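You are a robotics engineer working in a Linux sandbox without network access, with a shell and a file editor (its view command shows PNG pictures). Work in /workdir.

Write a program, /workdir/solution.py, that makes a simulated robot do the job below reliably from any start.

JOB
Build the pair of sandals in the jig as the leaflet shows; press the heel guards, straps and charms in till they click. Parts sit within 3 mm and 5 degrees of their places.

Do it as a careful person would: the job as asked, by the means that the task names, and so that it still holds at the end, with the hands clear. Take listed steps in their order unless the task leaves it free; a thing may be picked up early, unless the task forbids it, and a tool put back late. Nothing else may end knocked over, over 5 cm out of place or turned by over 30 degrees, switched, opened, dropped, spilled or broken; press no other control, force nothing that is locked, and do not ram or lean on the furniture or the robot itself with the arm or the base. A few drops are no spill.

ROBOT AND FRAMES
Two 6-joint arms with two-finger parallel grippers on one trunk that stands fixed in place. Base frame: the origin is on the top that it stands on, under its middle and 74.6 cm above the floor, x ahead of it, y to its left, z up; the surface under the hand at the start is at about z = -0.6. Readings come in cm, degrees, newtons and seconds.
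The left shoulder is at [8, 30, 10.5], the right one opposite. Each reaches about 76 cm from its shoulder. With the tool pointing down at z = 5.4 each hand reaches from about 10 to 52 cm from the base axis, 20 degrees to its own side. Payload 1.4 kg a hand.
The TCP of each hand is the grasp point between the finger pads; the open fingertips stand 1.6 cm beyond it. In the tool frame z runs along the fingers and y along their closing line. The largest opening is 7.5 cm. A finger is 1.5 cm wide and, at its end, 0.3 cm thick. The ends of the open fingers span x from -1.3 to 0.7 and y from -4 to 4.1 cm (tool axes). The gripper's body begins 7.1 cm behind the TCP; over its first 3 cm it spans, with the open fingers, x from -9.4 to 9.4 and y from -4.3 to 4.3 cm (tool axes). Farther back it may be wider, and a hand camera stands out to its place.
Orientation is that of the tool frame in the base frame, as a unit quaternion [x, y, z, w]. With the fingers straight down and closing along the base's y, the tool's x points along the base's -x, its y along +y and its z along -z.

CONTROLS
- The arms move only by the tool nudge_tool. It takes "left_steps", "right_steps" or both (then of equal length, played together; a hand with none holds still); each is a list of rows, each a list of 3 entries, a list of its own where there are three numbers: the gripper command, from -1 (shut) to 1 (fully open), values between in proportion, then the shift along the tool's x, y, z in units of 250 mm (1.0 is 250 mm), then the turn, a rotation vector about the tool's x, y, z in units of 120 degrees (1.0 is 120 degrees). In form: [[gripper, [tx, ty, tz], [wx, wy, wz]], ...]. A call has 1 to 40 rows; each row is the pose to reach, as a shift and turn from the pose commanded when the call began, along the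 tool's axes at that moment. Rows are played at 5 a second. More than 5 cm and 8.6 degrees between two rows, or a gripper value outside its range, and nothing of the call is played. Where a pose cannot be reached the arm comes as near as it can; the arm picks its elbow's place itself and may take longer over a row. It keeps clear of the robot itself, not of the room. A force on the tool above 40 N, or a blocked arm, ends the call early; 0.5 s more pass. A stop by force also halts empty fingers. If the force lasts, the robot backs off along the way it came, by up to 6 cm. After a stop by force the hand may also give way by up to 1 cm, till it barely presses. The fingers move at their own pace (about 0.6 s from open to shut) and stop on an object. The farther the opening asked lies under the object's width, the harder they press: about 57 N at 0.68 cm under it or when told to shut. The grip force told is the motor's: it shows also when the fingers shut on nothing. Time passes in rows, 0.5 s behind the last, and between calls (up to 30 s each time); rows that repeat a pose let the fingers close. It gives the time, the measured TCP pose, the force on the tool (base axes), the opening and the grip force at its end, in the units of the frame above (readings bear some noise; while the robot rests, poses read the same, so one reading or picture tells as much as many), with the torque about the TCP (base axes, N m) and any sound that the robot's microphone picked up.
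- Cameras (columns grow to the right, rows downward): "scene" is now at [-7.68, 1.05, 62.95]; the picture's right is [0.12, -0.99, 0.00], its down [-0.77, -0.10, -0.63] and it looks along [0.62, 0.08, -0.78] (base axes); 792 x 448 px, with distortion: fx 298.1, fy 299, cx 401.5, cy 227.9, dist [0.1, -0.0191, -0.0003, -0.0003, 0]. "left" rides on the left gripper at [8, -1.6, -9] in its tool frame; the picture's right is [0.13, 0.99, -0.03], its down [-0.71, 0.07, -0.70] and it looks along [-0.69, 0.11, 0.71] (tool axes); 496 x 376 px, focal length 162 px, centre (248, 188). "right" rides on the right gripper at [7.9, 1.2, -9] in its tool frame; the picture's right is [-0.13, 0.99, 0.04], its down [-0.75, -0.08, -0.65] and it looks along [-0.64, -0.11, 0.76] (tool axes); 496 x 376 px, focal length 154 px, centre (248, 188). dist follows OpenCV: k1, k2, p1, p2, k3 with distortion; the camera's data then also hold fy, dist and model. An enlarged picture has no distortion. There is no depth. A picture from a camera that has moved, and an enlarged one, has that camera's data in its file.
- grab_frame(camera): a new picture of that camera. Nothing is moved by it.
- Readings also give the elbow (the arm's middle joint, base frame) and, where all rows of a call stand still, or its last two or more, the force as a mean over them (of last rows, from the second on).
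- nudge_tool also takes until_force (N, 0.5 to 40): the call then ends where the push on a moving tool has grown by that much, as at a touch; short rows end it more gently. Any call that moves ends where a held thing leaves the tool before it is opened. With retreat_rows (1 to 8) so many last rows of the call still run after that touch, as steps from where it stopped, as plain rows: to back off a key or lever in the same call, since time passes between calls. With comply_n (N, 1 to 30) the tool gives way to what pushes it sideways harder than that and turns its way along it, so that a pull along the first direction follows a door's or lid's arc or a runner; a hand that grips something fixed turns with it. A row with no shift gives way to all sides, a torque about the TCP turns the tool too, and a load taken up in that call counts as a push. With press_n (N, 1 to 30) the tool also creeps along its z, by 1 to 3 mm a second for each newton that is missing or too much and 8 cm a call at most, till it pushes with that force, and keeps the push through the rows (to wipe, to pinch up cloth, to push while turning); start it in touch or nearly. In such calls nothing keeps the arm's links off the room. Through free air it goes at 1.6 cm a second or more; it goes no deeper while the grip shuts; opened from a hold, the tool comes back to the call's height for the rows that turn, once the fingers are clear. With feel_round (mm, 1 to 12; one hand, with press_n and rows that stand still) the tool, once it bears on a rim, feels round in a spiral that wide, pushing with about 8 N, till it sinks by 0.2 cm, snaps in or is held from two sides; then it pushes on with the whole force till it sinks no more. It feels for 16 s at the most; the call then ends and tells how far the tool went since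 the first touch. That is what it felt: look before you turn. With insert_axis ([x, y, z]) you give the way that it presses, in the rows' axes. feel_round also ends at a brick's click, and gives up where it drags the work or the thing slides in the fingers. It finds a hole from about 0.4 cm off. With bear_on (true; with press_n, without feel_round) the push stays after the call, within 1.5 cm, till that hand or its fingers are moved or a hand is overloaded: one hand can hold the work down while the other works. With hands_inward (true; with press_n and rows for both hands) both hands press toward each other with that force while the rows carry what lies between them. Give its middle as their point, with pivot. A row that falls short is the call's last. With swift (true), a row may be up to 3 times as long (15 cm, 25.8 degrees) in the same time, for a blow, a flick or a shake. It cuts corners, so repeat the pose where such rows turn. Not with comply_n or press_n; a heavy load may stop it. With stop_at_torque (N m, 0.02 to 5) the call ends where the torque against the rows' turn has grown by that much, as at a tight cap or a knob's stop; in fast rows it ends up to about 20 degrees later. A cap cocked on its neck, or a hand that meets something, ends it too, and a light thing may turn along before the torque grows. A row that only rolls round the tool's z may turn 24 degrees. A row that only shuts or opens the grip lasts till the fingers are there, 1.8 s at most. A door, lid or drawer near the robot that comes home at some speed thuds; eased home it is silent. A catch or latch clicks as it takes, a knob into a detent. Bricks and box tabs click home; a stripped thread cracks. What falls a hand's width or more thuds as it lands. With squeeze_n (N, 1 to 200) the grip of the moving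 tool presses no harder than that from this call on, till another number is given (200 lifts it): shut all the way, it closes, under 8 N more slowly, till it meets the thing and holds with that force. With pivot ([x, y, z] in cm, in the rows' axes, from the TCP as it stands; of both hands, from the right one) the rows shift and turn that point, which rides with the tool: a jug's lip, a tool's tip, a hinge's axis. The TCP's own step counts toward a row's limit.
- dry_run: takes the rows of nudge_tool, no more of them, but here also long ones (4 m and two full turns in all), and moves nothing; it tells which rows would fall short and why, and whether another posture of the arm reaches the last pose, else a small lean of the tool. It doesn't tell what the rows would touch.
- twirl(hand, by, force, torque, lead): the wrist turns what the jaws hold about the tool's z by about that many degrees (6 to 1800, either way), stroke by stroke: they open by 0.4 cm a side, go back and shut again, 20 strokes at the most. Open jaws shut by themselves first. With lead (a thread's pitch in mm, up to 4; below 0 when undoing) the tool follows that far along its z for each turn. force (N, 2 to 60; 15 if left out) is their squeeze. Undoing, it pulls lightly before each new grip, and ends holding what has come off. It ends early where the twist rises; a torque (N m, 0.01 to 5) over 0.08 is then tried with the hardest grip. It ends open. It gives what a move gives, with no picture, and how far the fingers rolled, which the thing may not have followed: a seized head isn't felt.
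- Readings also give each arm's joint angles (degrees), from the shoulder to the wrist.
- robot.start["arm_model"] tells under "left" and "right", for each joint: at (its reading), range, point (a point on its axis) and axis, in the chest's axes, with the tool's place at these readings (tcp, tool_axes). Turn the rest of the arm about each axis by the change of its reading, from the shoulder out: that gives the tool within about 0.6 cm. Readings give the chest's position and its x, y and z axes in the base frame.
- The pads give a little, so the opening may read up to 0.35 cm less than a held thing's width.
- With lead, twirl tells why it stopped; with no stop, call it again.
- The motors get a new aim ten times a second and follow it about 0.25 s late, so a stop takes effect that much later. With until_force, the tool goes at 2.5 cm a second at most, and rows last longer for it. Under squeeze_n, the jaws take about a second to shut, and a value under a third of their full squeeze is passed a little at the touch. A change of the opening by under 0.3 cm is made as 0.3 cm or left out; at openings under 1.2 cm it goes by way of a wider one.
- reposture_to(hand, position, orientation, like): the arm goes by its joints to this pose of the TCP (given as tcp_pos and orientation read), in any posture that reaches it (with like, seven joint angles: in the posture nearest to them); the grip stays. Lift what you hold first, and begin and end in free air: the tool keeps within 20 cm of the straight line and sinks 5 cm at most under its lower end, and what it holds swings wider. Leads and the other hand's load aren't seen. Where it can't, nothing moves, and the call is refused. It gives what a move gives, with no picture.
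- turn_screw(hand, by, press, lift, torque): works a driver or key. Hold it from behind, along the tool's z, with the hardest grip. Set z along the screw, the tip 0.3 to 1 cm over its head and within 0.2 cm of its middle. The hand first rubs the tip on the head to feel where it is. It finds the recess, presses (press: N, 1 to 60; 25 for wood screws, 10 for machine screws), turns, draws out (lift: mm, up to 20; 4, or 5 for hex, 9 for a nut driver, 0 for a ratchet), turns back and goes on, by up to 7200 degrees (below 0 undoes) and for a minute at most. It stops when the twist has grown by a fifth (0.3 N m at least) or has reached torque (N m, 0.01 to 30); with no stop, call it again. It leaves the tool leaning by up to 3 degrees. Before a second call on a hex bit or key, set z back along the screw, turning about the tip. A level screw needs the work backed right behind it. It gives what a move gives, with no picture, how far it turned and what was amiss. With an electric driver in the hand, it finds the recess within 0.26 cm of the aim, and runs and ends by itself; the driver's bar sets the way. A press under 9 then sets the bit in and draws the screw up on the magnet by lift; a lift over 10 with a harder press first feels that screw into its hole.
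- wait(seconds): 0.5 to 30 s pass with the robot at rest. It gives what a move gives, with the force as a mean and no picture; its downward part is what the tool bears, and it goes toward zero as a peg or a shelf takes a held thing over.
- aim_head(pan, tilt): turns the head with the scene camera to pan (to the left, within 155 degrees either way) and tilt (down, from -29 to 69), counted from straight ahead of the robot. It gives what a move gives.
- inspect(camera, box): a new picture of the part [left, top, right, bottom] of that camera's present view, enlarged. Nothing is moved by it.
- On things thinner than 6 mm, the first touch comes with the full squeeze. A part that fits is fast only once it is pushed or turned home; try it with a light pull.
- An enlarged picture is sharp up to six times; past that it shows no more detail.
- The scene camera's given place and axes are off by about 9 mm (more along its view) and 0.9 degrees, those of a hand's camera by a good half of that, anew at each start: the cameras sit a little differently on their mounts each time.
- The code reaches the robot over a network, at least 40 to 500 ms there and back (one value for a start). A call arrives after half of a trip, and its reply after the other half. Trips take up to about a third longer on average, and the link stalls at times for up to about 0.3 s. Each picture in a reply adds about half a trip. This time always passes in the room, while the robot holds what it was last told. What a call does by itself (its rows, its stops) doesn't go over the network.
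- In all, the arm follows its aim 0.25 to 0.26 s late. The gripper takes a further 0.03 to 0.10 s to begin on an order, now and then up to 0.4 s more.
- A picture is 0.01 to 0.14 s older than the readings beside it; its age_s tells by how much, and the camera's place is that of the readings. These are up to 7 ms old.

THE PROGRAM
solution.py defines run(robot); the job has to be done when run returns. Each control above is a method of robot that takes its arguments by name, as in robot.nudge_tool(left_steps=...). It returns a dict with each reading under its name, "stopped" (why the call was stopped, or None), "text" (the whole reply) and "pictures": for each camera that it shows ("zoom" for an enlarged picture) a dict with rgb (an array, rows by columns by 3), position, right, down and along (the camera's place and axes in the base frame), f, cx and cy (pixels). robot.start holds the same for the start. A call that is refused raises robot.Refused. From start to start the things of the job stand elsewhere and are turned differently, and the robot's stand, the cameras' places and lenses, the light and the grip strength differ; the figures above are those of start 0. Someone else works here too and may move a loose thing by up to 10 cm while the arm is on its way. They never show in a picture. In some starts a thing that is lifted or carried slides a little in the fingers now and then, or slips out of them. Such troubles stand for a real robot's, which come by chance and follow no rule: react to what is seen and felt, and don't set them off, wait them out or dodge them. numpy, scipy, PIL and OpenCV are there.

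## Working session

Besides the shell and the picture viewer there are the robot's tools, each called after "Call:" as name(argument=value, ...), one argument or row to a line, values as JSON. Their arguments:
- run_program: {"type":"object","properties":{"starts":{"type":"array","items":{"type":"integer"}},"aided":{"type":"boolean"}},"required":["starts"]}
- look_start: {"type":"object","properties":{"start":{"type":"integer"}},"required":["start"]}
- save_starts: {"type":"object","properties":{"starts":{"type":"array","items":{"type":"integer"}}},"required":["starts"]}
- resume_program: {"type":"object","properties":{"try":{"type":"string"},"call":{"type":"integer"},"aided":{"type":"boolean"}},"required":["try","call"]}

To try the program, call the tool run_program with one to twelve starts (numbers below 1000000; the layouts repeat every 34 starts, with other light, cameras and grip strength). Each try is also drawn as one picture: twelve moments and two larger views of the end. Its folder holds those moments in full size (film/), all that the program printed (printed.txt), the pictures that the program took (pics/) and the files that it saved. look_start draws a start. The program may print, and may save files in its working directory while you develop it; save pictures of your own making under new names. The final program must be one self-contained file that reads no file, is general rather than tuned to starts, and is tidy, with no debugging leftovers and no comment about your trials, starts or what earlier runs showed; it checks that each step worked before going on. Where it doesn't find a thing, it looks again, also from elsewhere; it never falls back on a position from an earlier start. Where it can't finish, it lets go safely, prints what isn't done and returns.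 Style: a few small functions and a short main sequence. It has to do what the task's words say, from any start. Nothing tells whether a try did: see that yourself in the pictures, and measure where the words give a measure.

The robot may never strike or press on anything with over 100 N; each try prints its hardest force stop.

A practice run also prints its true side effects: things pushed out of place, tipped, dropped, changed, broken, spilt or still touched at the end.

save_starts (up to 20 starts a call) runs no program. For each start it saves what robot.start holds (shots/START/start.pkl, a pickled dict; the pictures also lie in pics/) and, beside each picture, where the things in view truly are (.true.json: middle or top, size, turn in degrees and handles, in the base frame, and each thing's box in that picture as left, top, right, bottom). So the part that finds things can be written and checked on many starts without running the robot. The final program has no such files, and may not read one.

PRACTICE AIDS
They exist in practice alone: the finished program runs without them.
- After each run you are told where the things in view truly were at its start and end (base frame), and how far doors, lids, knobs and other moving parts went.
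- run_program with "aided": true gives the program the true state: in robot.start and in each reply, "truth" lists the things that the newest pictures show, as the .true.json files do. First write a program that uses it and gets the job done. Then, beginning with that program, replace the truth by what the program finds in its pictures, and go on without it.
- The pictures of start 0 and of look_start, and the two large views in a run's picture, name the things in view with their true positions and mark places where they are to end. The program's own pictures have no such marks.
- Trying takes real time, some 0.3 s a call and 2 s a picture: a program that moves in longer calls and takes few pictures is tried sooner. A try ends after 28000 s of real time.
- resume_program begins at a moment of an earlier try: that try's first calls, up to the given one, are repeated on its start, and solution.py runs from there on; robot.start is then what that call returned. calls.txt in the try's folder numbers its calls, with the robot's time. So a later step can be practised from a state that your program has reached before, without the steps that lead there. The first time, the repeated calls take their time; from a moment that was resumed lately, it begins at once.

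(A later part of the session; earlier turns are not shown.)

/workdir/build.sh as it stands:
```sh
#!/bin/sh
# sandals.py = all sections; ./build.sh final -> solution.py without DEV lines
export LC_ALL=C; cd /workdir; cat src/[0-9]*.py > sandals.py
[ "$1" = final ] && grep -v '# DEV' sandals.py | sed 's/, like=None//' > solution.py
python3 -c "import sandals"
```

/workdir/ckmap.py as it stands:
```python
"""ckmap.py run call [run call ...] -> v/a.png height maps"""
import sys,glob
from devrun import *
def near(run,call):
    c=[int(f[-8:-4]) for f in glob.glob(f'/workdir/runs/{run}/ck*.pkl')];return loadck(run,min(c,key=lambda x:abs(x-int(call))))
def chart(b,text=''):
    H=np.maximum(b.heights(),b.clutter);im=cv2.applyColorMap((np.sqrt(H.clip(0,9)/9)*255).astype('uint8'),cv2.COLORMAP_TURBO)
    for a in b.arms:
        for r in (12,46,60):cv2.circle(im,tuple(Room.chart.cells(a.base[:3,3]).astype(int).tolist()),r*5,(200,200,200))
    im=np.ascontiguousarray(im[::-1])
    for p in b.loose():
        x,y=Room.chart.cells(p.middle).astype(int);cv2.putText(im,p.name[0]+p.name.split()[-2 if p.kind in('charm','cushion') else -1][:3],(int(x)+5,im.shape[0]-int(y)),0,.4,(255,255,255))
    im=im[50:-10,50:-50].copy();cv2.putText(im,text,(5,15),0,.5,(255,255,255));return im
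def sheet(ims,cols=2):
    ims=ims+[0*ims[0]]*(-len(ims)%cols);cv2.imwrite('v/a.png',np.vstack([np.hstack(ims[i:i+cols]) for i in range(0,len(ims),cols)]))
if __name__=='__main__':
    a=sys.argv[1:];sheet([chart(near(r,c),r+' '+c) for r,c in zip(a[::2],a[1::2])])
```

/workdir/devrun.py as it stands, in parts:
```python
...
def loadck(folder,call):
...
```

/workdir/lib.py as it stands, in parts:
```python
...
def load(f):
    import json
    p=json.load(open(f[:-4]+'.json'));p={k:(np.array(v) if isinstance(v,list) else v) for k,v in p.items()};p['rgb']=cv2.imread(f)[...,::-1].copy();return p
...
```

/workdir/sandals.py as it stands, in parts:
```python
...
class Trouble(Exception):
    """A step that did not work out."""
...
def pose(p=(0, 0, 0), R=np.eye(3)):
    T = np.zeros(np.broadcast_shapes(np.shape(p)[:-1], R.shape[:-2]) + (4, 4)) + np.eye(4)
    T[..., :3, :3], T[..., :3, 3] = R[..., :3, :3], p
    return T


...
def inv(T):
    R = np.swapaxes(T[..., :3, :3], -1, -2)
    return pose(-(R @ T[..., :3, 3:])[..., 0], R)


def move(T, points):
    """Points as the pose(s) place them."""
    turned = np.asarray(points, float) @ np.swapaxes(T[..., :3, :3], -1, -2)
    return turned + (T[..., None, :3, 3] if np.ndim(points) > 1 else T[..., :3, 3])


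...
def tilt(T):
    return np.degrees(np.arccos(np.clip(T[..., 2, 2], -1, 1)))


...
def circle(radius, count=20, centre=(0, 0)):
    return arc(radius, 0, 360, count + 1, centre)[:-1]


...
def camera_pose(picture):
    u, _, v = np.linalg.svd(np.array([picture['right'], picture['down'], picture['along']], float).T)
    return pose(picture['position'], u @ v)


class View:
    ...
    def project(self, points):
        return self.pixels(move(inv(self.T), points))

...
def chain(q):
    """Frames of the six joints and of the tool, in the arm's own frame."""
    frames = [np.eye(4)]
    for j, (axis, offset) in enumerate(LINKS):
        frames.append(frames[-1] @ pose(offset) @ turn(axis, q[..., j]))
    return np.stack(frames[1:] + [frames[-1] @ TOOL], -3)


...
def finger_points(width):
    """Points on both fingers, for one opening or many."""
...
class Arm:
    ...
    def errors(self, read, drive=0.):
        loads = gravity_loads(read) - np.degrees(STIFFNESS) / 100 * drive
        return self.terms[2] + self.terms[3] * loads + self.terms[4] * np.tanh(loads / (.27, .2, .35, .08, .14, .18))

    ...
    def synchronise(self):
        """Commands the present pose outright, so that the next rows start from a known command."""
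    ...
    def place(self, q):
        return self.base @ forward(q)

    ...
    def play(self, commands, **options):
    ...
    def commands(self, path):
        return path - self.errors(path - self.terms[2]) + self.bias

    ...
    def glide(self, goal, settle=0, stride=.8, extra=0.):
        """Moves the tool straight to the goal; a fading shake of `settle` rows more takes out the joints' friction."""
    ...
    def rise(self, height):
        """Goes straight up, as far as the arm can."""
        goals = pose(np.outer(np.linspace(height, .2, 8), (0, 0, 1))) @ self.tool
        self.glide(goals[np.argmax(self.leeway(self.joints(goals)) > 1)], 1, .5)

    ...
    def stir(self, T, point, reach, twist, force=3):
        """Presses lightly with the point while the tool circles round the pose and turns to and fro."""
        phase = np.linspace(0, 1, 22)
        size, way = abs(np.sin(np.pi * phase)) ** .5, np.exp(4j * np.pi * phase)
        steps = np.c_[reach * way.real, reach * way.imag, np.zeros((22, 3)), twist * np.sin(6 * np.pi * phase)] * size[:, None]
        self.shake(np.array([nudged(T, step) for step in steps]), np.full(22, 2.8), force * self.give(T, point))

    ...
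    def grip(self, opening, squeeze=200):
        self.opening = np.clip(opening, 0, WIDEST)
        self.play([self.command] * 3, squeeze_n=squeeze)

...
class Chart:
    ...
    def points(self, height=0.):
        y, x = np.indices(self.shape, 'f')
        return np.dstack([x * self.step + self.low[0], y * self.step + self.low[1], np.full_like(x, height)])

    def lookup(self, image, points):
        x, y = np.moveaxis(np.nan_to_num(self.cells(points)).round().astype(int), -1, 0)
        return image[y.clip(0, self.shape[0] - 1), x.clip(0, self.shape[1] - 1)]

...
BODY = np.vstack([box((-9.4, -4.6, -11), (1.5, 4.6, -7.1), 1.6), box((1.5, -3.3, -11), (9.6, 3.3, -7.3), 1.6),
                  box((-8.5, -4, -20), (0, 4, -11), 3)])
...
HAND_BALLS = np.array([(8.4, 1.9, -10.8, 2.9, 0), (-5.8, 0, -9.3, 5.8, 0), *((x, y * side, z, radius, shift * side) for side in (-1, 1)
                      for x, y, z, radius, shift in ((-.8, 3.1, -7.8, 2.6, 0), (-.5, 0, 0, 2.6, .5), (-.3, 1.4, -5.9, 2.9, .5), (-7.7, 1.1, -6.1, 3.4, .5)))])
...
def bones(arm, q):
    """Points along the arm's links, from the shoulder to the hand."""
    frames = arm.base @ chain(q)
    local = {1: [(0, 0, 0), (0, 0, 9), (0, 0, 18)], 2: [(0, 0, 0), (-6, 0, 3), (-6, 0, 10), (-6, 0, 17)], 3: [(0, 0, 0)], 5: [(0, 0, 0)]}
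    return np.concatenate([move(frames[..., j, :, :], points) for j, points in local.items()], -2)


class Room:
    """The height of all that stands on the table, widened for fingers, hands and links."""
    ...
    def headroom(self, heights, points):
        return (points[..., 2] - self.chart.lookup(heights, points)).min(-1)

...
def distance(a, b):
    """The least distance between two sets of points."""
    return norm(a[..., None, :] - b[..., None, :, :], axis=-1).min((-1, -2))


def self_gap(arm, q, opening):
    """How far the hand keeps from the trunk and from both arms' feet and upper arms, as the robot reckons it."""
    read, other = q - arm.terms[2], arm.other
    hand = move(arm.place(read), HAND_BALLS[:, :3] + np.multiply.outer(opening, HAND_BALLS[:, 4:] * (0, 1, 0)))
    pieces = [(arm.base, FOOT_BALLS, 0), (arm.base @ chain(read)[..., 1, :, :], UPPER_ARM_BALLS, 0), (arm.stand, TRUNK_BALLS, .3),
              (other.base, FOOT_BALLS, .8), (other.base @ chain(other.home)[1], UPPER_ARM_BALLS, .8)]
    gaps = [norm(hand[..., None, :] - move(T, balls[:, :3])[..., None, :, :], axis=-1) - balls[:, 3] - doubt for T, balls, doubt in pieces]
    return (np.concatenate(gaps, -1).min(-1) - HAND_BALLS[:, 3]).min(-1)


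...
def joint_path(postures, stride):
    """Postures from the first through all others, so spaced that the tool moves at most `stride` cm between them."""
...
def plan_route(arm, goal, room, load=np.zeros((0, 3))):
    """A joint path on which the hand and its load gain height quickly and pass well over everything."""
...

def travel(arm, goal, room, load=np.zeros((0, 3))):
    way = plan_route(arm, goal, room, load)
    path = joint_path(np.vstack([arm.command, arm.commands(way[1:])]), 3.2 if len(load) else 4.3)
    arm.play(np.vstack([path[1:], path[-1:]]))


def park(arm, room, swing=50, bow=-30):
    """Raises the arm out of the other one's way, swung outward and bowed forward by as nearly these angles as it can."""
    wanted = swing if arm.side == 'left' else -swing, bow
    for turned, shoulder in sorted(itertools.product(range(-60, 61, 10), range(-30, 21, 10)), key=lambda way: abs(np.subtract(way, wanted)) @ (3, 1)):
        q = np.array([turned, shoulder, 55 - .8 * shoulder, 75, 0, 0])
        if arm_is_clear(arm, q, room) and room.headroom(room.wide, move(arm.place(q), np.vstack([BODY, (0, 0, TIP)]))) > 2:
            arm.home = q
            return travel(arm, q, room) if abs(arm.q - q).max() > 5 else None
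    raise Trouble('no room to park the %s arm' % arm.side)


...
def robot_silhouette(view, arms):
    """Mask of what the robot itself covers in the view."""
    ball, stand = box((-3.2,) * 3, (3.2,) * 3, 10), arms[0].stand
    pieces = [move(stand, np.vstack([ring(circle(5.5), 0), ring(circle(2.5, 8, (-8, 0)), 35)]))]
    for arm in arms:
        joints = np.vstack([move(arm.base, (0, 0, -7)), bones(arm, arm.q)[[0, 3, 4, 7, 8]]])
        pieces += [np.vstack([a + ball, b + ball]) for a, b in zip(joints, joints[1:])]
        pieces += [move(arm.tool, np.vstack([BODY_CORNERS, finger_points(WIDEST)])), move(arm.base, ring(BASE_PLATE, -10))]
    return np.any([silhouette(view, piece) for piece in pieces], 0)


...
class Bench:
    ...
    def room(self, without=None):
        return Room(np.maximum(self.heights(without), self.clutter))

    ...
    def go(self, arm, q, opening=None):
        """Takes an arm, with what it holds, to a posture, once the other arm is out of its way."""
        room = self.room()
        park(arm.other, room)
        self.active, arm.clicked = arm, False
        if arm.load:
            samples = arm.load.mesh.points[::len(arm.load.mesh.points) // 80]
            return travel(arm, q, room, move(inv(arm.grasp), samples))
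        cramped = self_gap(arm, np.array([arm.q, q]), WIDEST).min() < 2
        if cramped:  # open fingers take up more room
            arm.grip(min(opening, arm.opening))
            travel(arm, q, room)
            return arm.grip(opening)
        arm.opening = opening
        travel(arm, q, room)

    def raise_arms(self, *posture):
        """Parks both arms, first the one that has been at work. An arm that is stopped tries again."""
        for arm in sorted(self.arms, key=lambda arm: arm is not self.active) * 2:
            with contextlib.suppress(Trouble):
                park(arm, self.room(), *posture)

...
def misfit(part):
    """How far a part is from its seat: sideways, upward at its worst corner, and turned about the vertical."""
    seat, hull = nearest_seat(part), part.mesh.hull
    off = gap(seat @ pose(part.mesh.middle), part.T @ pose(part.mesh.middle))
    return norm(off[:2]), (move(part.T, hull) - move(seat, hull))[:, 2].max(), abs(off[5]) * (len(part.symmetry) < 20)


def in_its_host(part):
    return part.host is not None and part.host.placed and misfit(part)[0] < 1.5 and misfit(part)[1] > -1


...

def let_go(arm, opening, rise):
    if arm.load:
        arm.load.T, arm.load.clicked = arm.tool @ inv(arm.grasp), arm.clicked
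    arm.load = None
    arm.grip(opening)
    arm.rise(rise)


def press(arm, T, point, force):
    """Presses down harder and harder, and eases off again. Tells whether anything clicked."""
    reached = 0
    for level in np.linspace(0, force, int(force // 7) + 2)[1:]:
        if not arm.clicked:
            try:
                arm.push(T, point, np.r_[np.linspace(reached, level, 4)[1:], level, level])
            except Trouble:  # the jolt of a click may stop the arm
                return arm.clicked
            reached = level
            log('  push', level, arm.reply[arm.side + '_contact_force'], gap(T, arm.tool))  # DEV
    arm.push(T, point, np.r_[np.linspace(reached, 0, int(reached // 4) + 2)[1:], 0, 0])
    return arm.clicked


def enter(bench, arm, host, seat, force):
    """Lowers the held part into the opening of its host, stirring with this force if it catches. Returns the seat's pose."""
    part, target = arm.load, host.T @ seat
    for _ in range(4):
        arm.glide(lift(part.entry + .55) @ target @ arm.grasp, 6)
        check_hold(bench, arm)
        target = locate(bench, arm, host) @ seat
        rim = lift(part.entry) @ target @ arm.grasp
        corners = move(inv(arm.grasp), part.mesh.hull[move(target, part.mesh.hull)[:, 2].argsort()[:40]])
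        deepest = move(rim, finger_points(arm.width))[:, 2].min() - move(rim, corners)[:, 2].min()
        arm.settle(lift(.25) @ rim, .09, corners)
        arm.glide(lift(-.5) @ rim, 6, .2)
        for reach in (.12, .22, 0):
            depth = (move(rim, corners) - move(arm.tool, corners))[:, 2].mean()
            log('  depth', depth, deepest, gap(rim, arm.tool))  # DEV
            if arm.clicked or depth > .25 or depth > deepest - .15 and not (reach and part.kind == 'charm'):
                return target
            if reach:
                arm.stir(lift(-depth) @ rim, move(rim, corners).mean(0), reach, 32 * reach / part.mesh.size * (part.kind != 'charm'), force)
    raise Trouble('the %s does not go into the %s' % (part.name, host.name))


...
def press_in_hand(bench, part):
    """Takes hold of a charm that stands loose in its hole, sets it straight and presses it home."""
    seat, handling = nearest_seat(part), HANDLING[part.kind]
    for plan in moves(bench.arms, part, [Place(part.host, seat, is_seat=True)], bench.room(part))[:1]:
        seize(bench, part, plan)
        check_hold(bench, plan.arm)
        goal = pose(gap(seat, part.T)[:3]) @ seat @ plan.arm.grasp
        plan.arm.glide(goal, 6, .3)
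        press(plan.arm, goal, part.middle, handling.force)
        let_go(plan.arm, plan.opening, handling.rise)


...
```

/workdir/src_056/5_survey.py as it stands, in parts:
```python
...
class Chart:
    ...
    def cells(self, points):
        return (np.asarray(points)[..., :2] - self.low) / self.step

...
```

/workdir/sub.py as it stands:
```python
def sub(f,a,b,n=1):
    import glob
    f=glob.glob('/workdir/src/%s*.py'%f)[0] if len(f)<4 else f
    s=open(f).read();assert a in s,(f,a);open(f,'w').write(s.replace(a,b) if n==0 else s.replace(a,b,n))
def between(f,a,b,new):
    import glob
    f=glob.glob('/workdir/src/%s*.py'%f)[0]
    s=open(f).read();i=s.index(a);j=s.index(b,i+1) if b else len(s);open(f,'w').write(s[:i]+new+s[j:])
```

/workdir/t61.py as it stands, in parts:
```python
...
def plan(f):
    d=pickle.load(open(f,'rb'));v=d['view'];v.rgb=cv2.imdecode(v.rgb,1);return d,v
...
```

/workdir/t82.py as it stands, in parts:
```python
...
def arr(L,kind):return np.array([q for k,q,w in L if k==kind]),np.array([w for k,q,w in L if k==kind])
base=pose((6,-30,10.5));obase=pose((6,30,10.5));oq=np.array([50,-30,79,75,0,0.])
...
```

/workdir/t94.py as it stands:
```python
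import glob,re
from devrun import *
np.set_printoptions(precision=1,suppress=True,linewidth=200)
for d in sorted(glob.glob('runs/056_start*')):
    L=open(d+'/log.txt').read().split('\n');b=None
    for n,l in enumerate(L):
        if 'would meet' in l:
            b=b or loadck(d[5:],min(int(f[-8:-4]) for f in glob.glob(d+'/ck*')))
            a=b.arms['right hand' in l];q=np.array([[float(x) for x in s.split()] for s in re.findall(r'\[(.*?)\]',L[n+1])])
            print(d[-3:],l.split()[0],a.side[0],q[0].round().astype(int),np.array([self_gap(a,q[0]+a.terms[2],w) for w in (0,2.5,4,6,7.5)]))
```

View /workdir/v/a.png

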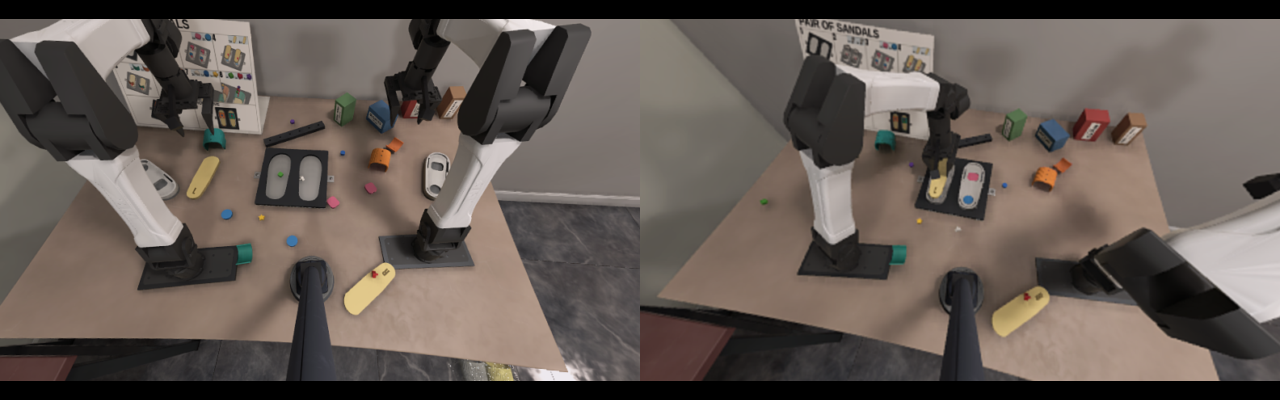

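```bash
cd /workdir && export OPENBLAS_NUM_THREADS=1 && python3 - <<'E'
import glob,pickle
from devrun import *
np.set_printoptions(precision=1,suppress=True,linewidth=200)
for d in sorted(glob.glob('runs/056_start*')):
    b=loadck(d[5:],min(int(f[-8:-4]) for f in glob.glob(d+'/ck*')))
    print(d[-3:],*[np.r_[a.given_mount[:3,3],10*a.given_mount[:3,2]] for a in b.arms])
for n in (7,13):
    s=pickle.load(open('shots/%d/start.pkl'%n,'rb'));side='right'
    T=inv(pose(s[side+'_tcp_pos'],Rotation.from_quat(s[side+'_orientation']).as_matrix()))@camera_pose(s['pictures'][side]);print(n,T[:3,3],10*T[:3,2])
E
```

```text
239 [ 7.6 -1.3 -9.1 -6.8  0.8  7.3] [ 8.1  2.1 -9.  -5.9 -1.6  7.9]
243 [ 7.8 -1.  -9.2 -5.7  1.5  8.1] [ 7.8  1.9 -9.2 -6.3 -1.7  7.6]
247 [ 7.9 -1.7 -9.3 -6.6  1.6  7.3] [ 8.3  1.8 -9.2 -6.9 -1.4  7.1]
249 [ 8.  -1.8 -9.2 -6.4  1.6  7.5] [ 8.3  1.2 -9.3 -6.  -0.7  8. ]
256 [ 8.5 -1.9 -9.5 -6.8  1.4  7.2] [ 8.2  2.1 -9.3 -6.7 -1.4  7.2]
257 [ 7.9 -1.3 -9.4 -6.7  1.9  7.1] [ 8.   1.7 -9.3 -6.4 -0.9  7.6]
259 [ 8.5 -2.2 -9.4 -6.4  1.   7.6] [ 8.4  2.1 -9.2 -6.4 -0.6  7.6]
261 [ 7.9 -2.2 -9.5 -6.9  0.9  7.2] [ 7.9  2.  -9.5 -6.9 -0.8  7.2]
263 [ 7.8 -1.2 -9.4 -5.8  1.8  7.9] [ 7.4  2.1 -9.  -6.4 -1.4  7.5]
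267 [ 8.6 -1.3 -9.4 -6.5  2.   7.3] [ 8.5  2.  -9.4 -5.9 -1.9  7.8]
268 [ 8.7 -1.7 -9.5 -5.8  1.8  7.9] [ 7.5  1.2 -9.  -6.9 -1.3  7.1]
271 [ 7.8 -1.  -8.9 -6.2  1.3  7.7] [ 8.5  1.7 -9.3 -6.7 -1.5  7.3]
7 [ 8.3  2.1 -9.4] [-6.3 -1.7  7.6]
13 [ 8.2  1.2 -9.2] [-6.4 -1.6  7.5]
```

```bash
cd /workdir && export OPENBLAS_NUM_THREADS=1 && python3 - <<'E'
from sub import *
sub('6_',"    hand = move(arm.place(read), HAND_BALLS[:, :3] + np.multiply.outer(opening, HAND_BALLS[:, 4:] * (0, 1, 0)))\n",
"""    centres = HAND_BALLS[:, :3] + np.multiply.outer(opening, HAND_BALLS[:, 4:] * (0, 1, 0))
    hand = move(arm.place(read), centres * (1, -1 if arm.side == 'left' else 1, 1))
""")
E
./build.sh; python3 t94.py | cut -c1-70 | paste - - | cut -c1-150;python3 - <<'E'
from t82 import *
Q=np.array(([109,-16.8,129.9,67,-1,2.6],[111.7,-11.7,134.4,61,0,-52],[112.7,-11.8,133,62,0,-48],[97.9,-13,124,65,.5,-2],[97.4,-13,124,65,1,-27]))
mast=np.linspace((0,0,6),(-7,0,60),100)
qf,_=arr(F,'trunk')
for x in (-4,-5,-6,-7,-8,-9):
  for z in (4,7.4):
    f=lambda q:distance(move(base@chain(q)[...,3,:,:],[(x,0,z)]),mast)
    print(x,z,f(Q),f(np.array([82,-3,132,64,0,7.])).round(1),np.sort(f(qf))[:3])
E
```

```text
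239 501 r [112 -12 134  61   0 -52] [4.  2.9 2.3 1.6 1. ]	239 505 r [113 -12 133  62   0 -48] [4.1 3.2 2.6 1.9 1.4]
239 513 r [ 98 -13 124  65   0  -2] [0.4 0.2 0.2 0.4 0.6]	239 758 l [-82  -3 132  64   0   7] [0.1 0.1 0.1 0.1 0.1]
247 402 l [-25  -2 134  69  -7  18] [-0.3 -0.3 -0.3 -0.3 -0.3]	247 414 l [-16   0 133  69  -5  13] [-0.7 -0.7 -0.7 -0.7 -0.7]
247 428 l [-13 -10 133  68  -3  16] [-0.4 -0.4 -0.4 -0.4 -0.4]	247 441 l [-36  -3 136  69 -11  20] [-0.1 -0.1 -0.1 -0.1 -0.1]
247 454 l [-25   7 133  69  -9  13] [-0.7 -0.7 -0.7 -0.7 -0.7]	247 467 l [-10   9 134  73 -13  16] [-0.7 -0.7 -0.7 -0.7 -0.7]
247 481 l [-22 -11 135  67  -4  22] [0. 0. 0. 0. 0.]	247 493 l [ -7   9 132  72  -3   7] [-0.7 -0.7 -0.7 -0.7 -0.7]
247 508 l [-14 -20 132  68  -5   2] [-0.3 -0.3 -0.3 -0.3 -0.3]	247 538 l [  3 -25 137  64  -5  26] [0.5 0.5 0.5 0.5 0.5]
247 575 l [ 35   2 133  67  -6  16] [-0.3 -0.3 -0.3 -0.3 -0.3]	247 581 l [ 42 -22 135  66   0  24] [0.3 0.3 0.3 0.3 0.3]
247 586 l [ 39 -13 136  67  -3  25] [0.2 0.2 0.2 0.2 0.2]	256 319 l [-89  34  70  73  -2  -1] [1.7 1.7 1.7 1.7 1.7]
257 159 l [ 20 -49 147  39 -10  23] [-0.1 -0.1 -0.1 -0.1 -0.1]	257 400 l [ -9  -5 134  69  -7  17] [-0.3 -0.3 -0.3 -0.3 -0.3]
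257 416 l [ -1  -4 133  69  -5  13] [-0.7 -0.7 -0.7 -0.7 -0.7]	257 446 l [  1  -3 134  70   4  26] [0. 0. 0. 0. 0.]
257 463 l [-17  -4 134  70   0  21] [-0.2 -0.2 -0.2 -0.2 -0.2]	257 480 l [-11   2 138  71   0  31] [0.3 0.3 0.3 0.3 0.3]
257 497 l [ -6   3 133  71   3  22] [-0.3 -0.3 -0.3 -0.3 -0.3]	257 529 l [ 30 -29 136  63  -3  25] [0.6 0.6 0.6 0.6 0.6]
259 885 l [-26 -37 144  40  -8  18] [0.1 0.1 0.1 0.1 0.1]	261 31 l [-34 -41 143  53 -16  23] [0.3 0.3 0.3 0.3 0.3]
261 34 l [-34 -41 143  53 -16  23] [0.4 0.4 0.4 0.4 0.4]	261 881 l [ 43 -23 133  70   0  19] [-0.4 -0.4 -0.4 -0.4 -0.4]
261 887 l [ 45 -23 133  70   0  20] [-0.4 -0.4 -0.4 -0.4 -0.4]	261 901 l [ 36 -19 146  59  -3  32] [0.1 0.1 0.1 0.1 0.1]
261 905 l [ 36 -35 146  58  -3  32] [-0. -0. -0. -0. -0.]	263 45 l [-90  -2 111  78 -45 -97] [-0.6 -0.6 -0.6 -0.6 -0.6]
263 771 l [  2 -39 138  52 -11  13] [0.1 0.1 0.1 0.1 0.1]	268 79 r [89 24 81 59 42 92] [5.7 5.7 5.7 5.7 5.7]
268 450 l [-42 -27 135  70  -3  24] [0.1 0.1 0.1 0.1 0.1]	268 474 l [-51 -27 133  72  -3  17] [-0.6 -0.6 -0.6 -0.6 -0.6]
-4 4 [8.1 7.5 7.5 7.4 7.5] 12.2 [12.1 12.8 14. ]
-4 7.4 [8.1 7.7 7.8 6.9 7. ] 12.0 [10.5 11.5 12.8]
-5 4 [7.1 6.6 6.7 6.6 6.8] 12.0 [12.6 13.2 14.3]
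-5 7.4 [7.1 6.9 6.9 6.1 6.3] 11.7 [11.  11.8 13.1]
-6 4 [6.2 5.8 5.9 6.  6.2] 11.9 [13.1 13.7 14.6]
-6 7.4 [6.1 6.1 6.2 5.5 5.7] 11.6 [11.4 12.2 13.4]
-7 4 [5.2 5.  5.2 5.5 5.7] 11.9 [13.7 14.1 14.9]
-7 7.4 [5.2 5.3 5.5 4.9 5.2] 11.5 [11.9 12.6 13.7]
-8 4 [4.2 4.3 4.6 5.1 5.3] 12.0 [14.2 14.6 15.3]
-8 7.4 [4.3 4.7 4.9 4.6 4.8] 11.5 [12.5 13.  14.1]
-9 4 [3.3 3.8 4.1 4.9 5.1] 12.1 [14.9 15.2 15.7]
-9 7.4 [3.4 4.2 4.5 4.4 4.7] 11.6 [13.  13.5 14.5]
```

```bash
cd /workdir && export OPENBLAS_NUM_THREADS=1 && python3 - <<'E'
from sub import *
sub('6_',"3: [(0, 0, 0)], 5: [(0, 0, 0)]}","3: [(0, 0, 0), (-4.5, 0, 6)], 5: [(0, 0, 0)]}")
sub('7_',"[[0, 3, 4, 7, 8]]","[[0, 3, 4, 7, 8, 9]]")
E
./build.sh; grep -n "def clutter_heights" -A22 src/5_survey.py; grep "^192 .*STOP" runs/056_start259/log.txt | sed 's/.*measured one//'; python3 - <<'E'
from ckmap import *
import pickle
np.set_printoptions(precision=1,suppress=True,linewidth=200)
b=near('056_start259',188);a=b.arms[0];q=np.array([-22.29,43.57,50.07,63.97,-37.2,-35.]);q=q+a.errors(q);T=a.place(q)
print(T,bones(a,q)[-3:]);P=move(T,np.vstack([BODY,finger_points(2.85)]));r=b.room();print(r.headroom(r.wide,P),P[P[:,2].argmin()],P[P[:,0].argmin()])
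im=chart(b)
for p in P:
    x,y=Room.chart.cells(p).astype(int);cv2.circle(im,(int(x)-50,Room.chart.shape[0]-int(y)-50),1,(255,255,255))
f=cv2.imread('runs/056_start259/film/00_0s.png');f=cv2.resize(f,(768,480))
cv2.imwrite('v/a.png',np.hstack([im[:480],f]))
E
```

```text
211:def clutter_heights(clutter, unseen):
212-    """Guesses the height of unknown things from their breadth. Tall ones stand at the back, where the leaflet leans."""
213-    inner = np.pad(clutter[6:-6, 6:-6], 6)
214-    labels, count = ndimage.label(ndimage.binary_opening(inner, iterations=3))
215-    radii = PLAN.step * np.array([0, *ndimage.maximum(ndimage.distance_transform_edt(labels), labels, np.arange(count) + 1)])
216-    areas, y = (np.bincount(labels.ravel()) * PLAN.step ** 2 * (radii > 0))[labels], PLAN.points()[..., 1]
217-    leaflet, tall = (areas > 400) & (y > 10), (radii[labels] > 2.2) & (y > 10)
218-    partly_seen = ndimage.binary_dilation((areas > 5) & (y > 24) & ~tall, iterations=12)  # a box may have the table's colour
219-    heights = np.where(tall | partly_seen, 10, np.minimum(1.5 * radii, 3.9)[labels])
220-    slope = 2 + 1.3 * PLAN.step * np.maximum.accumulate(leaflet).cumsum(0)
221-    hidden_back = np.interp(y, (17.7, 33), (8, 26), left=0) * unseen
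222-    return PLAN.lookup(np.maximum(np.where(slope > 2, slope, heights), hidden_back).astype('f'), Room.chart.points())
  [-22.29  43.57  50.07  63.97 -37.2  -35.  ] [-22.01  51.59  51.27  61.62 -31.86 -36.48]
[[  0.   -0.9  -0.3 -10.6]
 [ -0.8  -0.2   0.6  24.2]
 [ -0.6   0.2  -0.7  12.6]
 [  0.    0.    0.    1. ]] [[-6.9 15.4 34.5]
 [-3.4 20.9 30.8]
 [-5.4 17.9 27.7]]
-1.7264723014110217 [-9.6 24.9 10.6] [-12.8  27.8  23.4]
```

View /workdir/v/a.png

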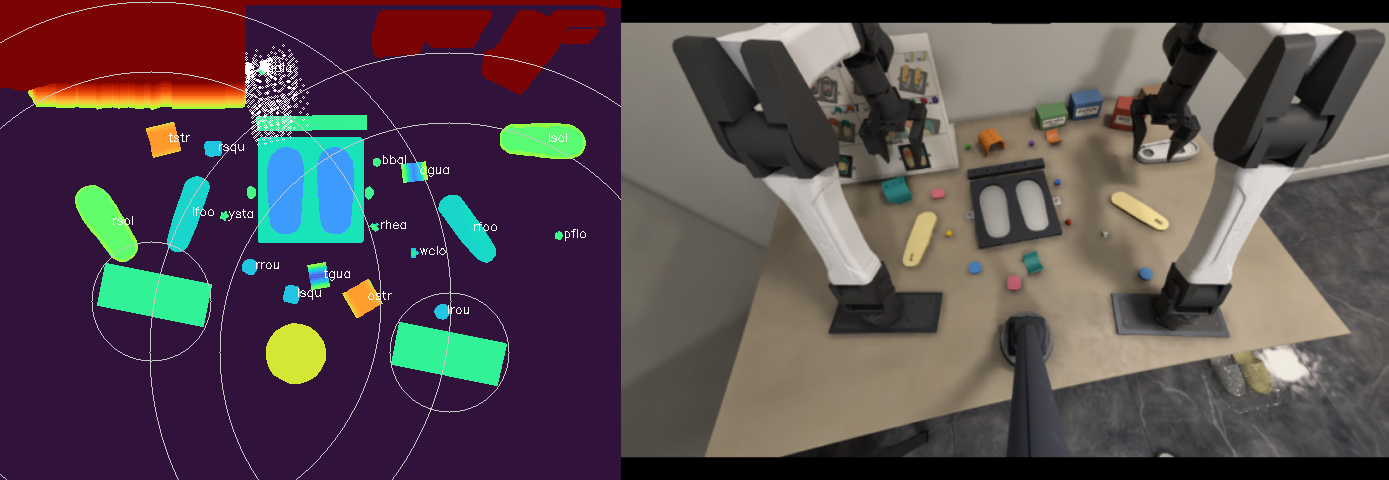

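```bash
cd /workdir && export OPENBLAS_NUM_THREADS=1 && cat > t95.py <<'E'
from ckmap import *
import pickle
np.set_printoptions(precision=1,suppress=True,linewidth=200)
ims=[]
for r in sys.argv[1:]:
    b=near(r,188);f=sorted(glob.glob('runs/%s/plan*.pkl'%r))[0];v=pickle.load(open(f,'rb'))['view'];im=np.ascontiguousarray(cv2.imdecode(v.rgb,1)[...,::-1])
    X=Room.chart.points();m=(b.clutter>4)&(X[...,0]<0)&(X[...,1]>15)
    print(r,[X[...,0][m&(abs(X[...,1]-y)<.3)].max(initial=-99).round(1) for y in (19,22,26,30,34)])
    for x in (-13,-12,-11):
        P=np.array([(x,y,max(0,1.3*(y-17))) for y in np.arange(12,37,1.)])
        for p in v.project(P):cv2.circle(im,tuple(p.round().astype(int).tolist()),1,(0,0,255))
    c=v.project(np.array([-13,27,12.])).astype(int);ims.append(im[max(0,c[1]-250):,max(0,c[0]-150):][:500,:300])
cv2.imwrite('v/a.png',np.hstack(ims))
E
python3 t95.py 056_start259 056_start263 056_start271 056_start249
```

```text
056_start259 [np.float64(-13.0), np.float64(-13.0), np.float64(-13.0), np.float64(-13.0), np.float64(-13.0)]
056_start263 [np.float64(-12.6), np.float64(-12.6), np.float64(-12.6), np.float64(-12.6), np.float64(-12.6)]
056_start271 [np.float64(-13.0), np.float64(-13.0), np.float64(-13.0), np.float64(-13.0), np.float64(-13.0)]
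056_start249 [np.float64(-13.6), np.float64(-13.2), np.float64(-13.2), np.float64(-13.2), np.float64(-13.2)]
```

View /workdir/v/a.png

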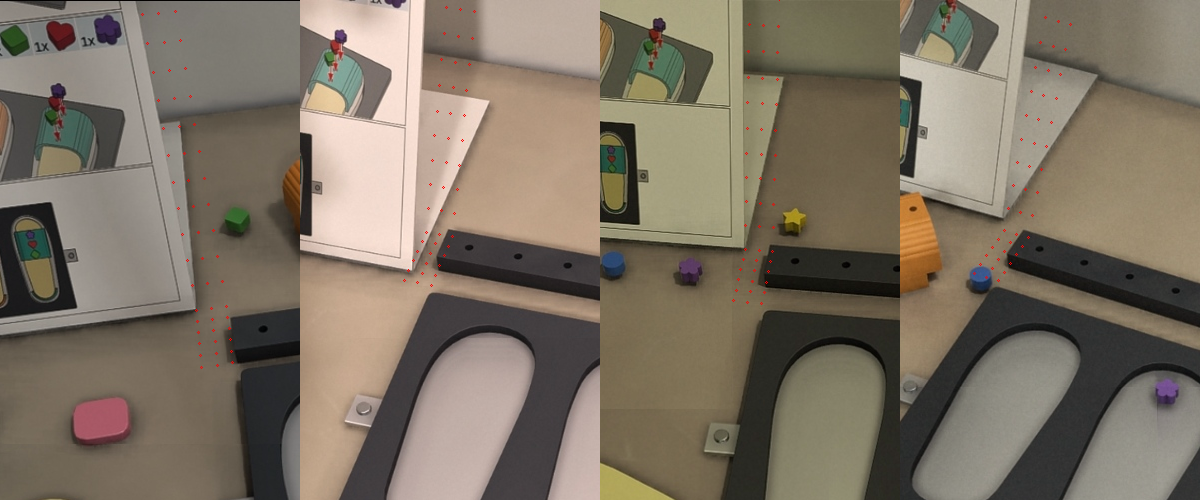

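```bash
cd /workdir && export OPENBLAS_NUM_THREADS=1 && sed -i 's/for x in (-13,-12,-11):/for s in (0,1.5,1.75,2,2.5):/; s/(x,y,max(0,1.3\*(y-17))) for y in np.arange(12,37,1.)/(-13,y,.3+s*(y-17.5)) for y in np.arange(17.5,37,1.)/; s/c\[1\]-250/c[1]-330/; s/print(r,\[X.*/print(r,X[...,1][(b.clutter>0)\&(abs(X[...,0]+16)<.3)\&(X[...,1]>12)].min())/' t95.py && python3 t95.py 056_start259 056_start263 056_start268 056_start249
```

```text
056_start259 16.599998474121094
056_start263 12.400001525878906
056_start268 22.800003051757812
056_start249 17.599998474121094
```

View /workdir/v/a.png

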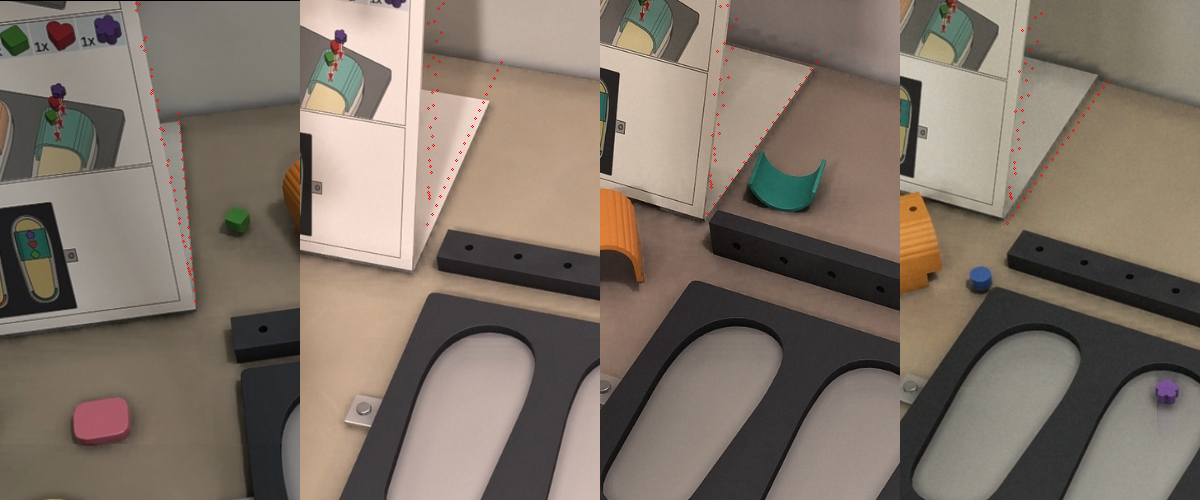

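```bash
cd /workdir && export OPENBLAS_NUM_THREADS=1 && python3 - <<'E'
from ckmap import *
import pickle
np.set_printoptions(precision=1,suppress=True,linewidth=200)
for r,k,foot,back,top in (('263',1,(413,269),(490,100),(423,10)),('268',2,(705,219),(815,67),(725,5)),('249',3,(1003,216),(1099,74),(1027,10))):
    v=pickle.load(open(sorted(glob.glob('runs/056_start%s/plan*.pkl'%r))[0],'rb'))['view']
    c=v.project(np.array([-13,27,12.])).astype(int);o=np.array([max(0,c[0]-150)-300*k,max(0,c[1]-330)])
    f,bk=(least_squares(lambda p:v.project(np.r_[p,.2])-o-px,(-13,20)).x for px in (foot,back))
    t=least_squares(lambda p:v.project(np.r_[f[0],p])-o-top,(25,15)).x
    print(r,f,bk,t,t[1]/(t[0]-f[1]))
E
```

```text
263 [-12.6  13. ] [-12.6  32. ] [21.  14.7] 1.832280648696439
268 [-12.9  17. ] [-12.9  36. ] [23.1 12.6] 2.0495488883463393
249 [-13.7  18.2] [-14.1  37.1] [24.7 12.8] 1.9805795465004876
```

```bash
cd /workdir; cat kin.py; sed -n 150,209p src/5_survey.py
```

```text
"""offline kinematic run of the whole planner: python3 kin.py layouts... [-v]"""
from dev import *
import sys,sandals,os
from t9 import things
S=sandals;LOG=[]
S.log=lambda *a:LOG.append(' '.join(str(round(float(x),1) if isinstance(x,(float,np.floating)) else x) for x in a))
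S.print=lambda *a:0
def play(s,c,**k):s.read=s.command=np.array(c[-1]);s.width=s.opening if not s.load else s.width
def grip(s,o,q=200):s.opening=s.width=o
def sync(s):s.command=s.read
Arm.play,Arm.grip,Arm.synchronise=play,grip,sync
def pinch(s,q):s.opening=0;s.width=sys._getframe(1).f_locals['plan'].width
Arm.pinch=pinch
def press(a,T,p,force):a.clicked=force>10;return a.clicked
S.press=press
S.refit=lambda b,a,t,sp,guess=None,*r,**k:(t.T if guess is None else guess[0],1.)
def recognise(b,a,p):
    if not in_its_host(p):
        r=np.concatenate(p.symmetry[:,:3,:3]@np.transpose(p.rests),1).T@p.T[:3,:3].T;m=pose(p.middle);p.T=m@righted(r[r[:,2].argmin()])@inv(m)@p.T
    b.confirm(p,p.T);return True
S.recognise=recognise
S.feel_beside=lambda *a:np.inf
def slide(b,p,f=S.slide):
    if f(b,p):c=pose(p.middle);p.T=c@turn('z',RANDOM.uniform(-25,25)*(p.mesh.size<5))@inv(c)@p.T;return True
S.slide=slide
def td(s,T,level):return level
Arm.touch_down=td
def find(s,p):raise Trouble('LOST '+p.name)
Bench.find=find
class Stuck(Exception):pass
def adv(b,p,f=S.advance):
    t=[l for l in LOG if 'TROUBLE' in l]
    if len(t)>2:raise Stuck
    f(b,p)
S.advance=adv
def install(b,p):
    for _ in range(12):
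        attempt(b,S.advance,p)
        for o in b.parts[6:b.parts.index(p)]:o.placed=True
        if p.placed:return
    raise Trouble
def layout(n):
    f='/tmp/layout%d.pkl'%n
    real=sorted(glob.glob('/workdir/layouts/%d.pkl'%n))
    if real and all(T is not None for T in pickle.load(open(real[0],'rb'))[1].values()):return pickle.load(open(real[0],'rb'))
    if os.path.exists(f):return pickle.load(open(f,'rb'))
    rack,parts=make_parts();r='runs/018_start%d'%n;R=np.random.default_rng(n)
    if os.path.exists(r):stand=[d for d in load(r) if d['tag']=='whole'][0]['stand'];F,U=pickle.load(open(r+'/found.pkl','rb'))
    else:
        pic=FakeRobot(n).start['pictures']['scene'];T,sc=find_jig(View(pic,camera_pose(pic)));stand=inv(T)
        U=((Room.chart.points()[...,1]>25)*10).astype('f');F={'rack':pose((0,14.5,0))}
    tr=things(n);z0=min(t['foot_top_z'][0] for t in tr);H=bare_table(stand);stamp(H,rack.mesh,F['rack'])
    for p in sorted(parts,key=lambda p:-p.mesh.size):
        key=[k for k in p.name.split() if not(p.kind=='cushion' and k in('left','right'))];m=[t for t in tr if all(k in t['name'] for k in key)]
        if F.get(p.name) is None:
            if m:t=m[0];tr.remove(t);at=move(stand,t['centre']);yaw=t['yaw']+heading(stand);rest=min(p.rests,key=lambda d:abs(tilt(righted(d))-t['tilt'])+d[1])
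            else:
                free=ndimage.distance_transform_edt(H==0)*.2
                while 1:
                    at=move(stand,(R.uniform(12,50),R.uniform(-45,45),0))
                    if Room.chart.lookup(free,at)>1.5 and at[1]<20:break
                yaw=R.uniform(0,360);rest=p.rests[R.integers(len(p.rests))]
            T=pose(at)@turn('z',yaw)@righted(rest)@pose(-p.mesh.middle);pts=move(T,p.mesh.points)
            F[p.name]=lift(-pts[:,2].min()+(Room.chart.lookup(H,pts).max() if p.kind=='charm' else 0))@T
        stamp(H,p.mesh,F[p.name])
    pickle.dump((stand,F,U),open(f,'wb'));return stand,F,U
def bench(n):
    stand,F,U=layout(n);b=Bench.__new__(Bench);b.stand=stand;b.arms=fake_arms(n,stand);b.rack,b.parts=make_parts();b.jig=b.parts[0].host;b.ground=bare_table(stand);b.clutter=U.astype('f');b.clutter[:340]=0;b.active=b.arms[1]
    for a in b.arms:a.home=a.q
    for p in [b.rack]+b.parts:p.T=F[p.name]
    for p in sorted([b.rack]+b.parts,key=lambda p:-p.mesh.size):p.T=b.at_rest(p,p.T)
    return b
if __name__=='__main__':
    for n in [int(a) for a in sys.argv[1:] if a[0]!='-']:
        b=bench(n);t0=time.time();out=[];total=0
        only=[int(a[2:]) for a in sys.argv if a[:2]=='-p']
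        for i,p in enumerate(b.parts):
            if only and i not in only:p.T=p.seats[0];p.placed=True;continue
            LOG.clear()
            try:install(b,p)
            except (Trouble,Stuck) as e:
                out.append('FAIL %s: %s'%(p.name,{l.split(p.name,1)[1][1:].replace(p.name,'it') for l in LOG if 'TROUBLE' in l}));p.T=p.seats[0];p.placed=True
                for a in b.arms:a.load=None
            else:out+=list({'(%s)'%l[8:] for l in LOG if 'TROUBLE' in l})
            k=sum(l.startswith(' shove') for l in LOG);out+=['[%d shove %s]'%(k,p.name)]*(k>0)
            total+=sum(l.startswith((' aside',' direct',' shove')) for l in LOG)
            if '-v' in sys.argv:print('\n'.join(l for l in LOG if l.startswith((' aside',' direct',' shove','TROUBLE'))))
        print(n,'%.0fs'%(time.time()-t0),total,'moves',' '.join(out).replace(' charm','').replace(' heel','').replace(' cushion','').replace('no hand gets at the','nohand'),flush=True)
    def plausible(T):
        middle = move(T, part.mesh.middle)
        return view.shows(view.project(middle)) and part.may_be_at(middle)
    found = []
    for poses in pose_sets:
        if plausible(poses[0]):
            close = view.cropped(move(poses[0], part.mesh.middle), 1.7 * part.mesh.size + 1)
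            poses = np.array([lowered(part.mesh, T, view.T[:3, 3], support) for T in poses])
            raised = move(poses[0], part.mesh.hull)[:, 2].min() > .5
            found.append(best_pose(part, poses, close, reach, (.5, .5, .5, 8, 8, 10) if raised and part.outlines else (.5, .5, .1, 2, 2, 10), 2))
    return [(score, T) for score, T, _ in found if score > .24 and plausible(T)]


def best_assignment(group, options, least):
    """One pose or None for each of these like parts, no two in the same place."""
    def worth(choice):
        places = [move(T, part.mesh.middle) for part, (_, T) in zip(group, choice) if T is not None]
        apart = all(norm(a - b) > 2.5 for a, b in itertools.combinations(places, 2))
        return sum(score for score, _ in choice) * apart
    return [T for _, T in max(itertools.product(*(found + [(least, None)] for found in options)), key=worth)]


def find_parts(view, wanted, known, ground, covered, least=.4, region=True):
    """Looks for the wanted parts, the large ones first. Returns the mask of other things on the table."""
    image, shown = from_above(view, PLAN, .6)
    balanced, heights, known = image / view.white.astype('f'), ground.copy(), list(known)
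    shapes = [silhouette(view, move(thing.T, thing.mesh.hull)) for thing in known]
    foreign = not_table(balanced, shown) & ~covered
    for thing in known:
        stamp(heights, thing.mesh, thing.T)

    def kin(part):
        return -round(part.mesh.size), part.kind, part.colour

    def clutter():
        return ndimage.binary_fill_holes(foreign & ~np.any(shapes, 0))
    for _, group in itertools.groupby(sorted(wanted, key=kin), kin):
        group = list(group)
        part = group[0]
        allowed = shown & region & ~thick_parts(clutter(), 2.4 if part.mesh.size < 5 else 6)
        allowed &= ~np.any([shape & (thing.colour == part.colour) for thing, shape in zip(known, shapes)], 0)
        options = [[] for _ in group]
        if part.outlines:
            sets, allowed = outline_poses(part, view, allowed & ~shapes[0]), allowed & shapes[0]
            options = [matches(one, view, sets, 0 * heights, .5) for one in group]
        if not part.outlines or any(one.carried for one in group):
            spots = likely_spots(part, balanced, allowed & ~(covered & (part.colour in ('white', 'dark'))))
            sets, support = [part.poses_at(spot, 8 + 30 / part.mesh.size) for spot in spots], heights * (part.kind != 'rack')
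            options = [found + matches(one, view, sets, support, .3 * part.mesh.size) for one, found in zip(group, options)]
        log('options', part.name, [[round(float(s), 2) for s, _ in o] for o in options])  # DEV
        for one, found, T in zip(group, options, best_assignment(group, options, least)):
            one.T, one.seen_closely = T, False
            one.hints += [(score, move(other, one.mesh.middle) * (1, 1, 0)) for score, other in found]
            if T is not None:
                known.append(one)
                shapes.append(silhouette(view, move(T, one.mesh.hull)))
                stamp(heights, one.mesh, T)
    fringe = ndimage.distance_transform_edt(~covered) * PLAN.step < 2.2
    return clutter() & ~fringe, fringe | ~shown
```

```bash
cd /workdir && export OPENBLAS_NUM_THREADS=1 && python3 - <<'E'
from sub import *
sub('5_',"""    slope = 2 + 1.3 * PLAN.step * np.maximum.accumulate(leaflet).cumsum(0)
    hidden_back = np.interp(y, (17.7, 33), (8, 26), left=0) * unseen
    return PLAN.lookup(np.maximum(np.where(slope > 2, slope, heights), hidden_back).astype('f'), Room.chart.points())
""","""    depth = PLAN.step * np.maximum.accumulate(leaflet).cumsum(0)
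    if leaflet.any():  # its foot is straight, also where a part hides it
        usual = np.median(depth[:, depth[-1] > 0], axis=1, keepdims=True)
        depth = np.maximum(depth, usual * (depth[-1] > max(usual[-1, 0] - 8, 0)))
    hidden_back = np.interp(y, (17.7, 33), (9, 36), left=0) * unseen
    return PLAN.lookup(np.maximum(np.where(depth > 0, 1 + 1.95 * depth, heights), hidden_back).astype('f'), Room.chart.points())
""")
between('6_',"def travel(","def park(",'''def travel(arm, goal, room, load=np.zeros((0, 3))):
    """Follows a clear route to the posture; slowly where it passes tall things, as a fast arm cuts corners."""
    way = plan_route(arm, goal, room, load)
    passed = move(arm.place(joint_path(way, 3)), np.vstack([BODY_CORNERS, finger_points(max(arm.width, arm.opening))[::9]]))
    tight = (Room.chart.lookup(room.vast, passed) > np.maximum(passed[..., 2], 8)).any()
    path = joint_path(np.vstack([arm.command, arm.commands(way[1:])]), 1.5 if tight else 3.2 if len(load) else 4.3)
    arm.play(np.vstack([path[1:], path[-1:]]))
    log('  travelled', tight, norm(gap(arm.place(goal), arm.tool)[:3])) if tight or norm(gap(arm.place(goal), arm.tool)[:3]) > 1.5 else 0  # DEV
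    if norm(gap(arm.place(goal), arm.tool)[:3]) > 2.5:
        arm.barred.append(goal)
        arm.synchronise()
        raise Trouble('the %s arm is held up' % arm.side)


''')
sub('9_',"""    return part.host is not None and part.host.placed and misfit(part)[0] < 1.5 and misfit(part)[1] > -1
""","""    toppled = part.kind == 'charm' and tilt(part.T) > 35
    return part.host is not None and part.host.placed and misfit(part)[0] < 1.5 and misfit(part)[1] > -1 and not toppled
""")
sub('9_',"""def let_go(arm, opening, rise):
""","""def let_go(arm, opening, rise):
    \"\"\"Opens the fingers and rises. Fingers that wedge in a recess are eased out of it, or they would lift the sandal.\"\"\"
""")
sub('9_',"""    arm.grip(opening)
    arm.rise(rise)
""","""    arm.grip(opening)
    for _ in range(4):
        if arm.width < arm.opening - .35:
            log('  wedged', arm.width, arm.opening)  # DEV
            arm.grip(arm.width - .3)
            arm.rise(.35)
            arm.grip(opening)
    arm.rise(rise)
""")
sub('9_',"if arm.clicked or depth > .25 or depth","if arm.clicked or depth > (.35 if part.kind == 'charm' else .25) or depth")
sub('9_',"""        plan.arm.glide(goal, 6, .3)
        press(plan""","""        plan.arm.glide(goal, 6, .3)
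        plan.arm.stir(goal, part.middle, .22, 0)
        press(plan""")
sub('9_',"""        if not arm.clicked:
            try:
                arm.push""","""        if not arm.clicked and gap(T, arm.tool)[2] > -1 - reached / 20:
            try:
                arm.push""")
E
python3 - <<'E'
import glob,re,numpy as np
from collections import defaultdict
D=defaultdict(list);P=defaultdict(list);H=[]
for d in sorted(glob.glob('/workdir/runs/05[36]_start*')):
    if d[-3:] in('249',):continue
    L=[l.replace('[',' ').replace(']',' ').split() for l in open(d+'/log.txt')];cur=None;kind=None
    for n,w in enumerate(L):
        if len(w)<4:continue
        if d[-3:]=='267' and int(w[0])>1225:break
        if w[2]=='==':cur=w[3:w.index('real')]
        if w[2] in('aside','direct'):kind=w[2]
        if w[2]=='refit' and (w[4]=='sole' and cur[-1]!='sole' or w[4]=='strap' and cur[-1]=='charm'):
            s=float(w[5])
            if L[n+1][2:5]==w[2:5]:s=max(s,float(L[n+1][5]))
            if L[n-1][2:5]!=w[2:5]:D[cur[-1]].append((s,d[-3:],w[0]))
        if w[2]=='push':P[cur[-1]].append(round(float(w[-4])+float(w[3])/20,2))
        if w[2]=='depth' and kind=='aside' and L[n+1][2]!='depth':H.append(int(100*float(w[3])))
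for k,v in D.items():print(k,len(v),sorted(v)[:6],np.median([x[0] for x in v]))
for k,v in P.items():print(k,sorted(v)[:6])
print(sorted(H))
E
```

```text
cushion 198 [(0.56, '267', '393'), (0.59, '243', '423'), (0.61, '235', '245'), (0.63, '243', '392'), (0.63, '243', '504'), (0.64, '243', '443')] 0.75
footbed 205 [(0.38, '231', '373'), (0.4, '236', '397'), (0.44, '235', '442'), (0.47, '231', '418'), (0.47, '235', '408'), (0.47, '243', '707')] 0.68
guard 268 [(0.39, '256', '804'), (0.42, '239', '826'), (0.44, '261', '592'), (0.44, '267', '703'), (0.44, '268', '737'), (0.45, '226', '680')] 0.625
strap 124 [(0.5, '243', '907'), (0.5, '247', '1074'), (0.52, '231', '779'), (0.52, '268', '854'), (0.53, '263', '760'), (0.54, '243', '853')] 0.64
charm 277 [(0.46, '231', '1089'), (0.5, '263', '931'), (0.51, '231', '1080'), (0.51, '232', '821'), (0.51, '261', '1080'), (0.51, '267', '1132')] 0.69
sole [-0.52, -0.24, -0.19, -0.14, -0.13, -0.1]
cushion [-0.55, -0.53, -0.44, -0.42, -0.41, -0.3]
footbed [-0.4, -0.28, -0.26, -0.25, -0.23, -0.2]
guard [-0.73, -0.46, -0.23, -0.13, -0.12, -0.07]
strap [0.07, 0.13, 0.16, 0.17, 0.18, 0.19]
charm [0.08, 0.08, 0.09, 0.12, 0.12, 0.12]
[15, 16, 16, 19, 19, 19, 24, 25, 25, 26, 27, 28, 28, 28, 28, 31, 35, 39, 46]
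```

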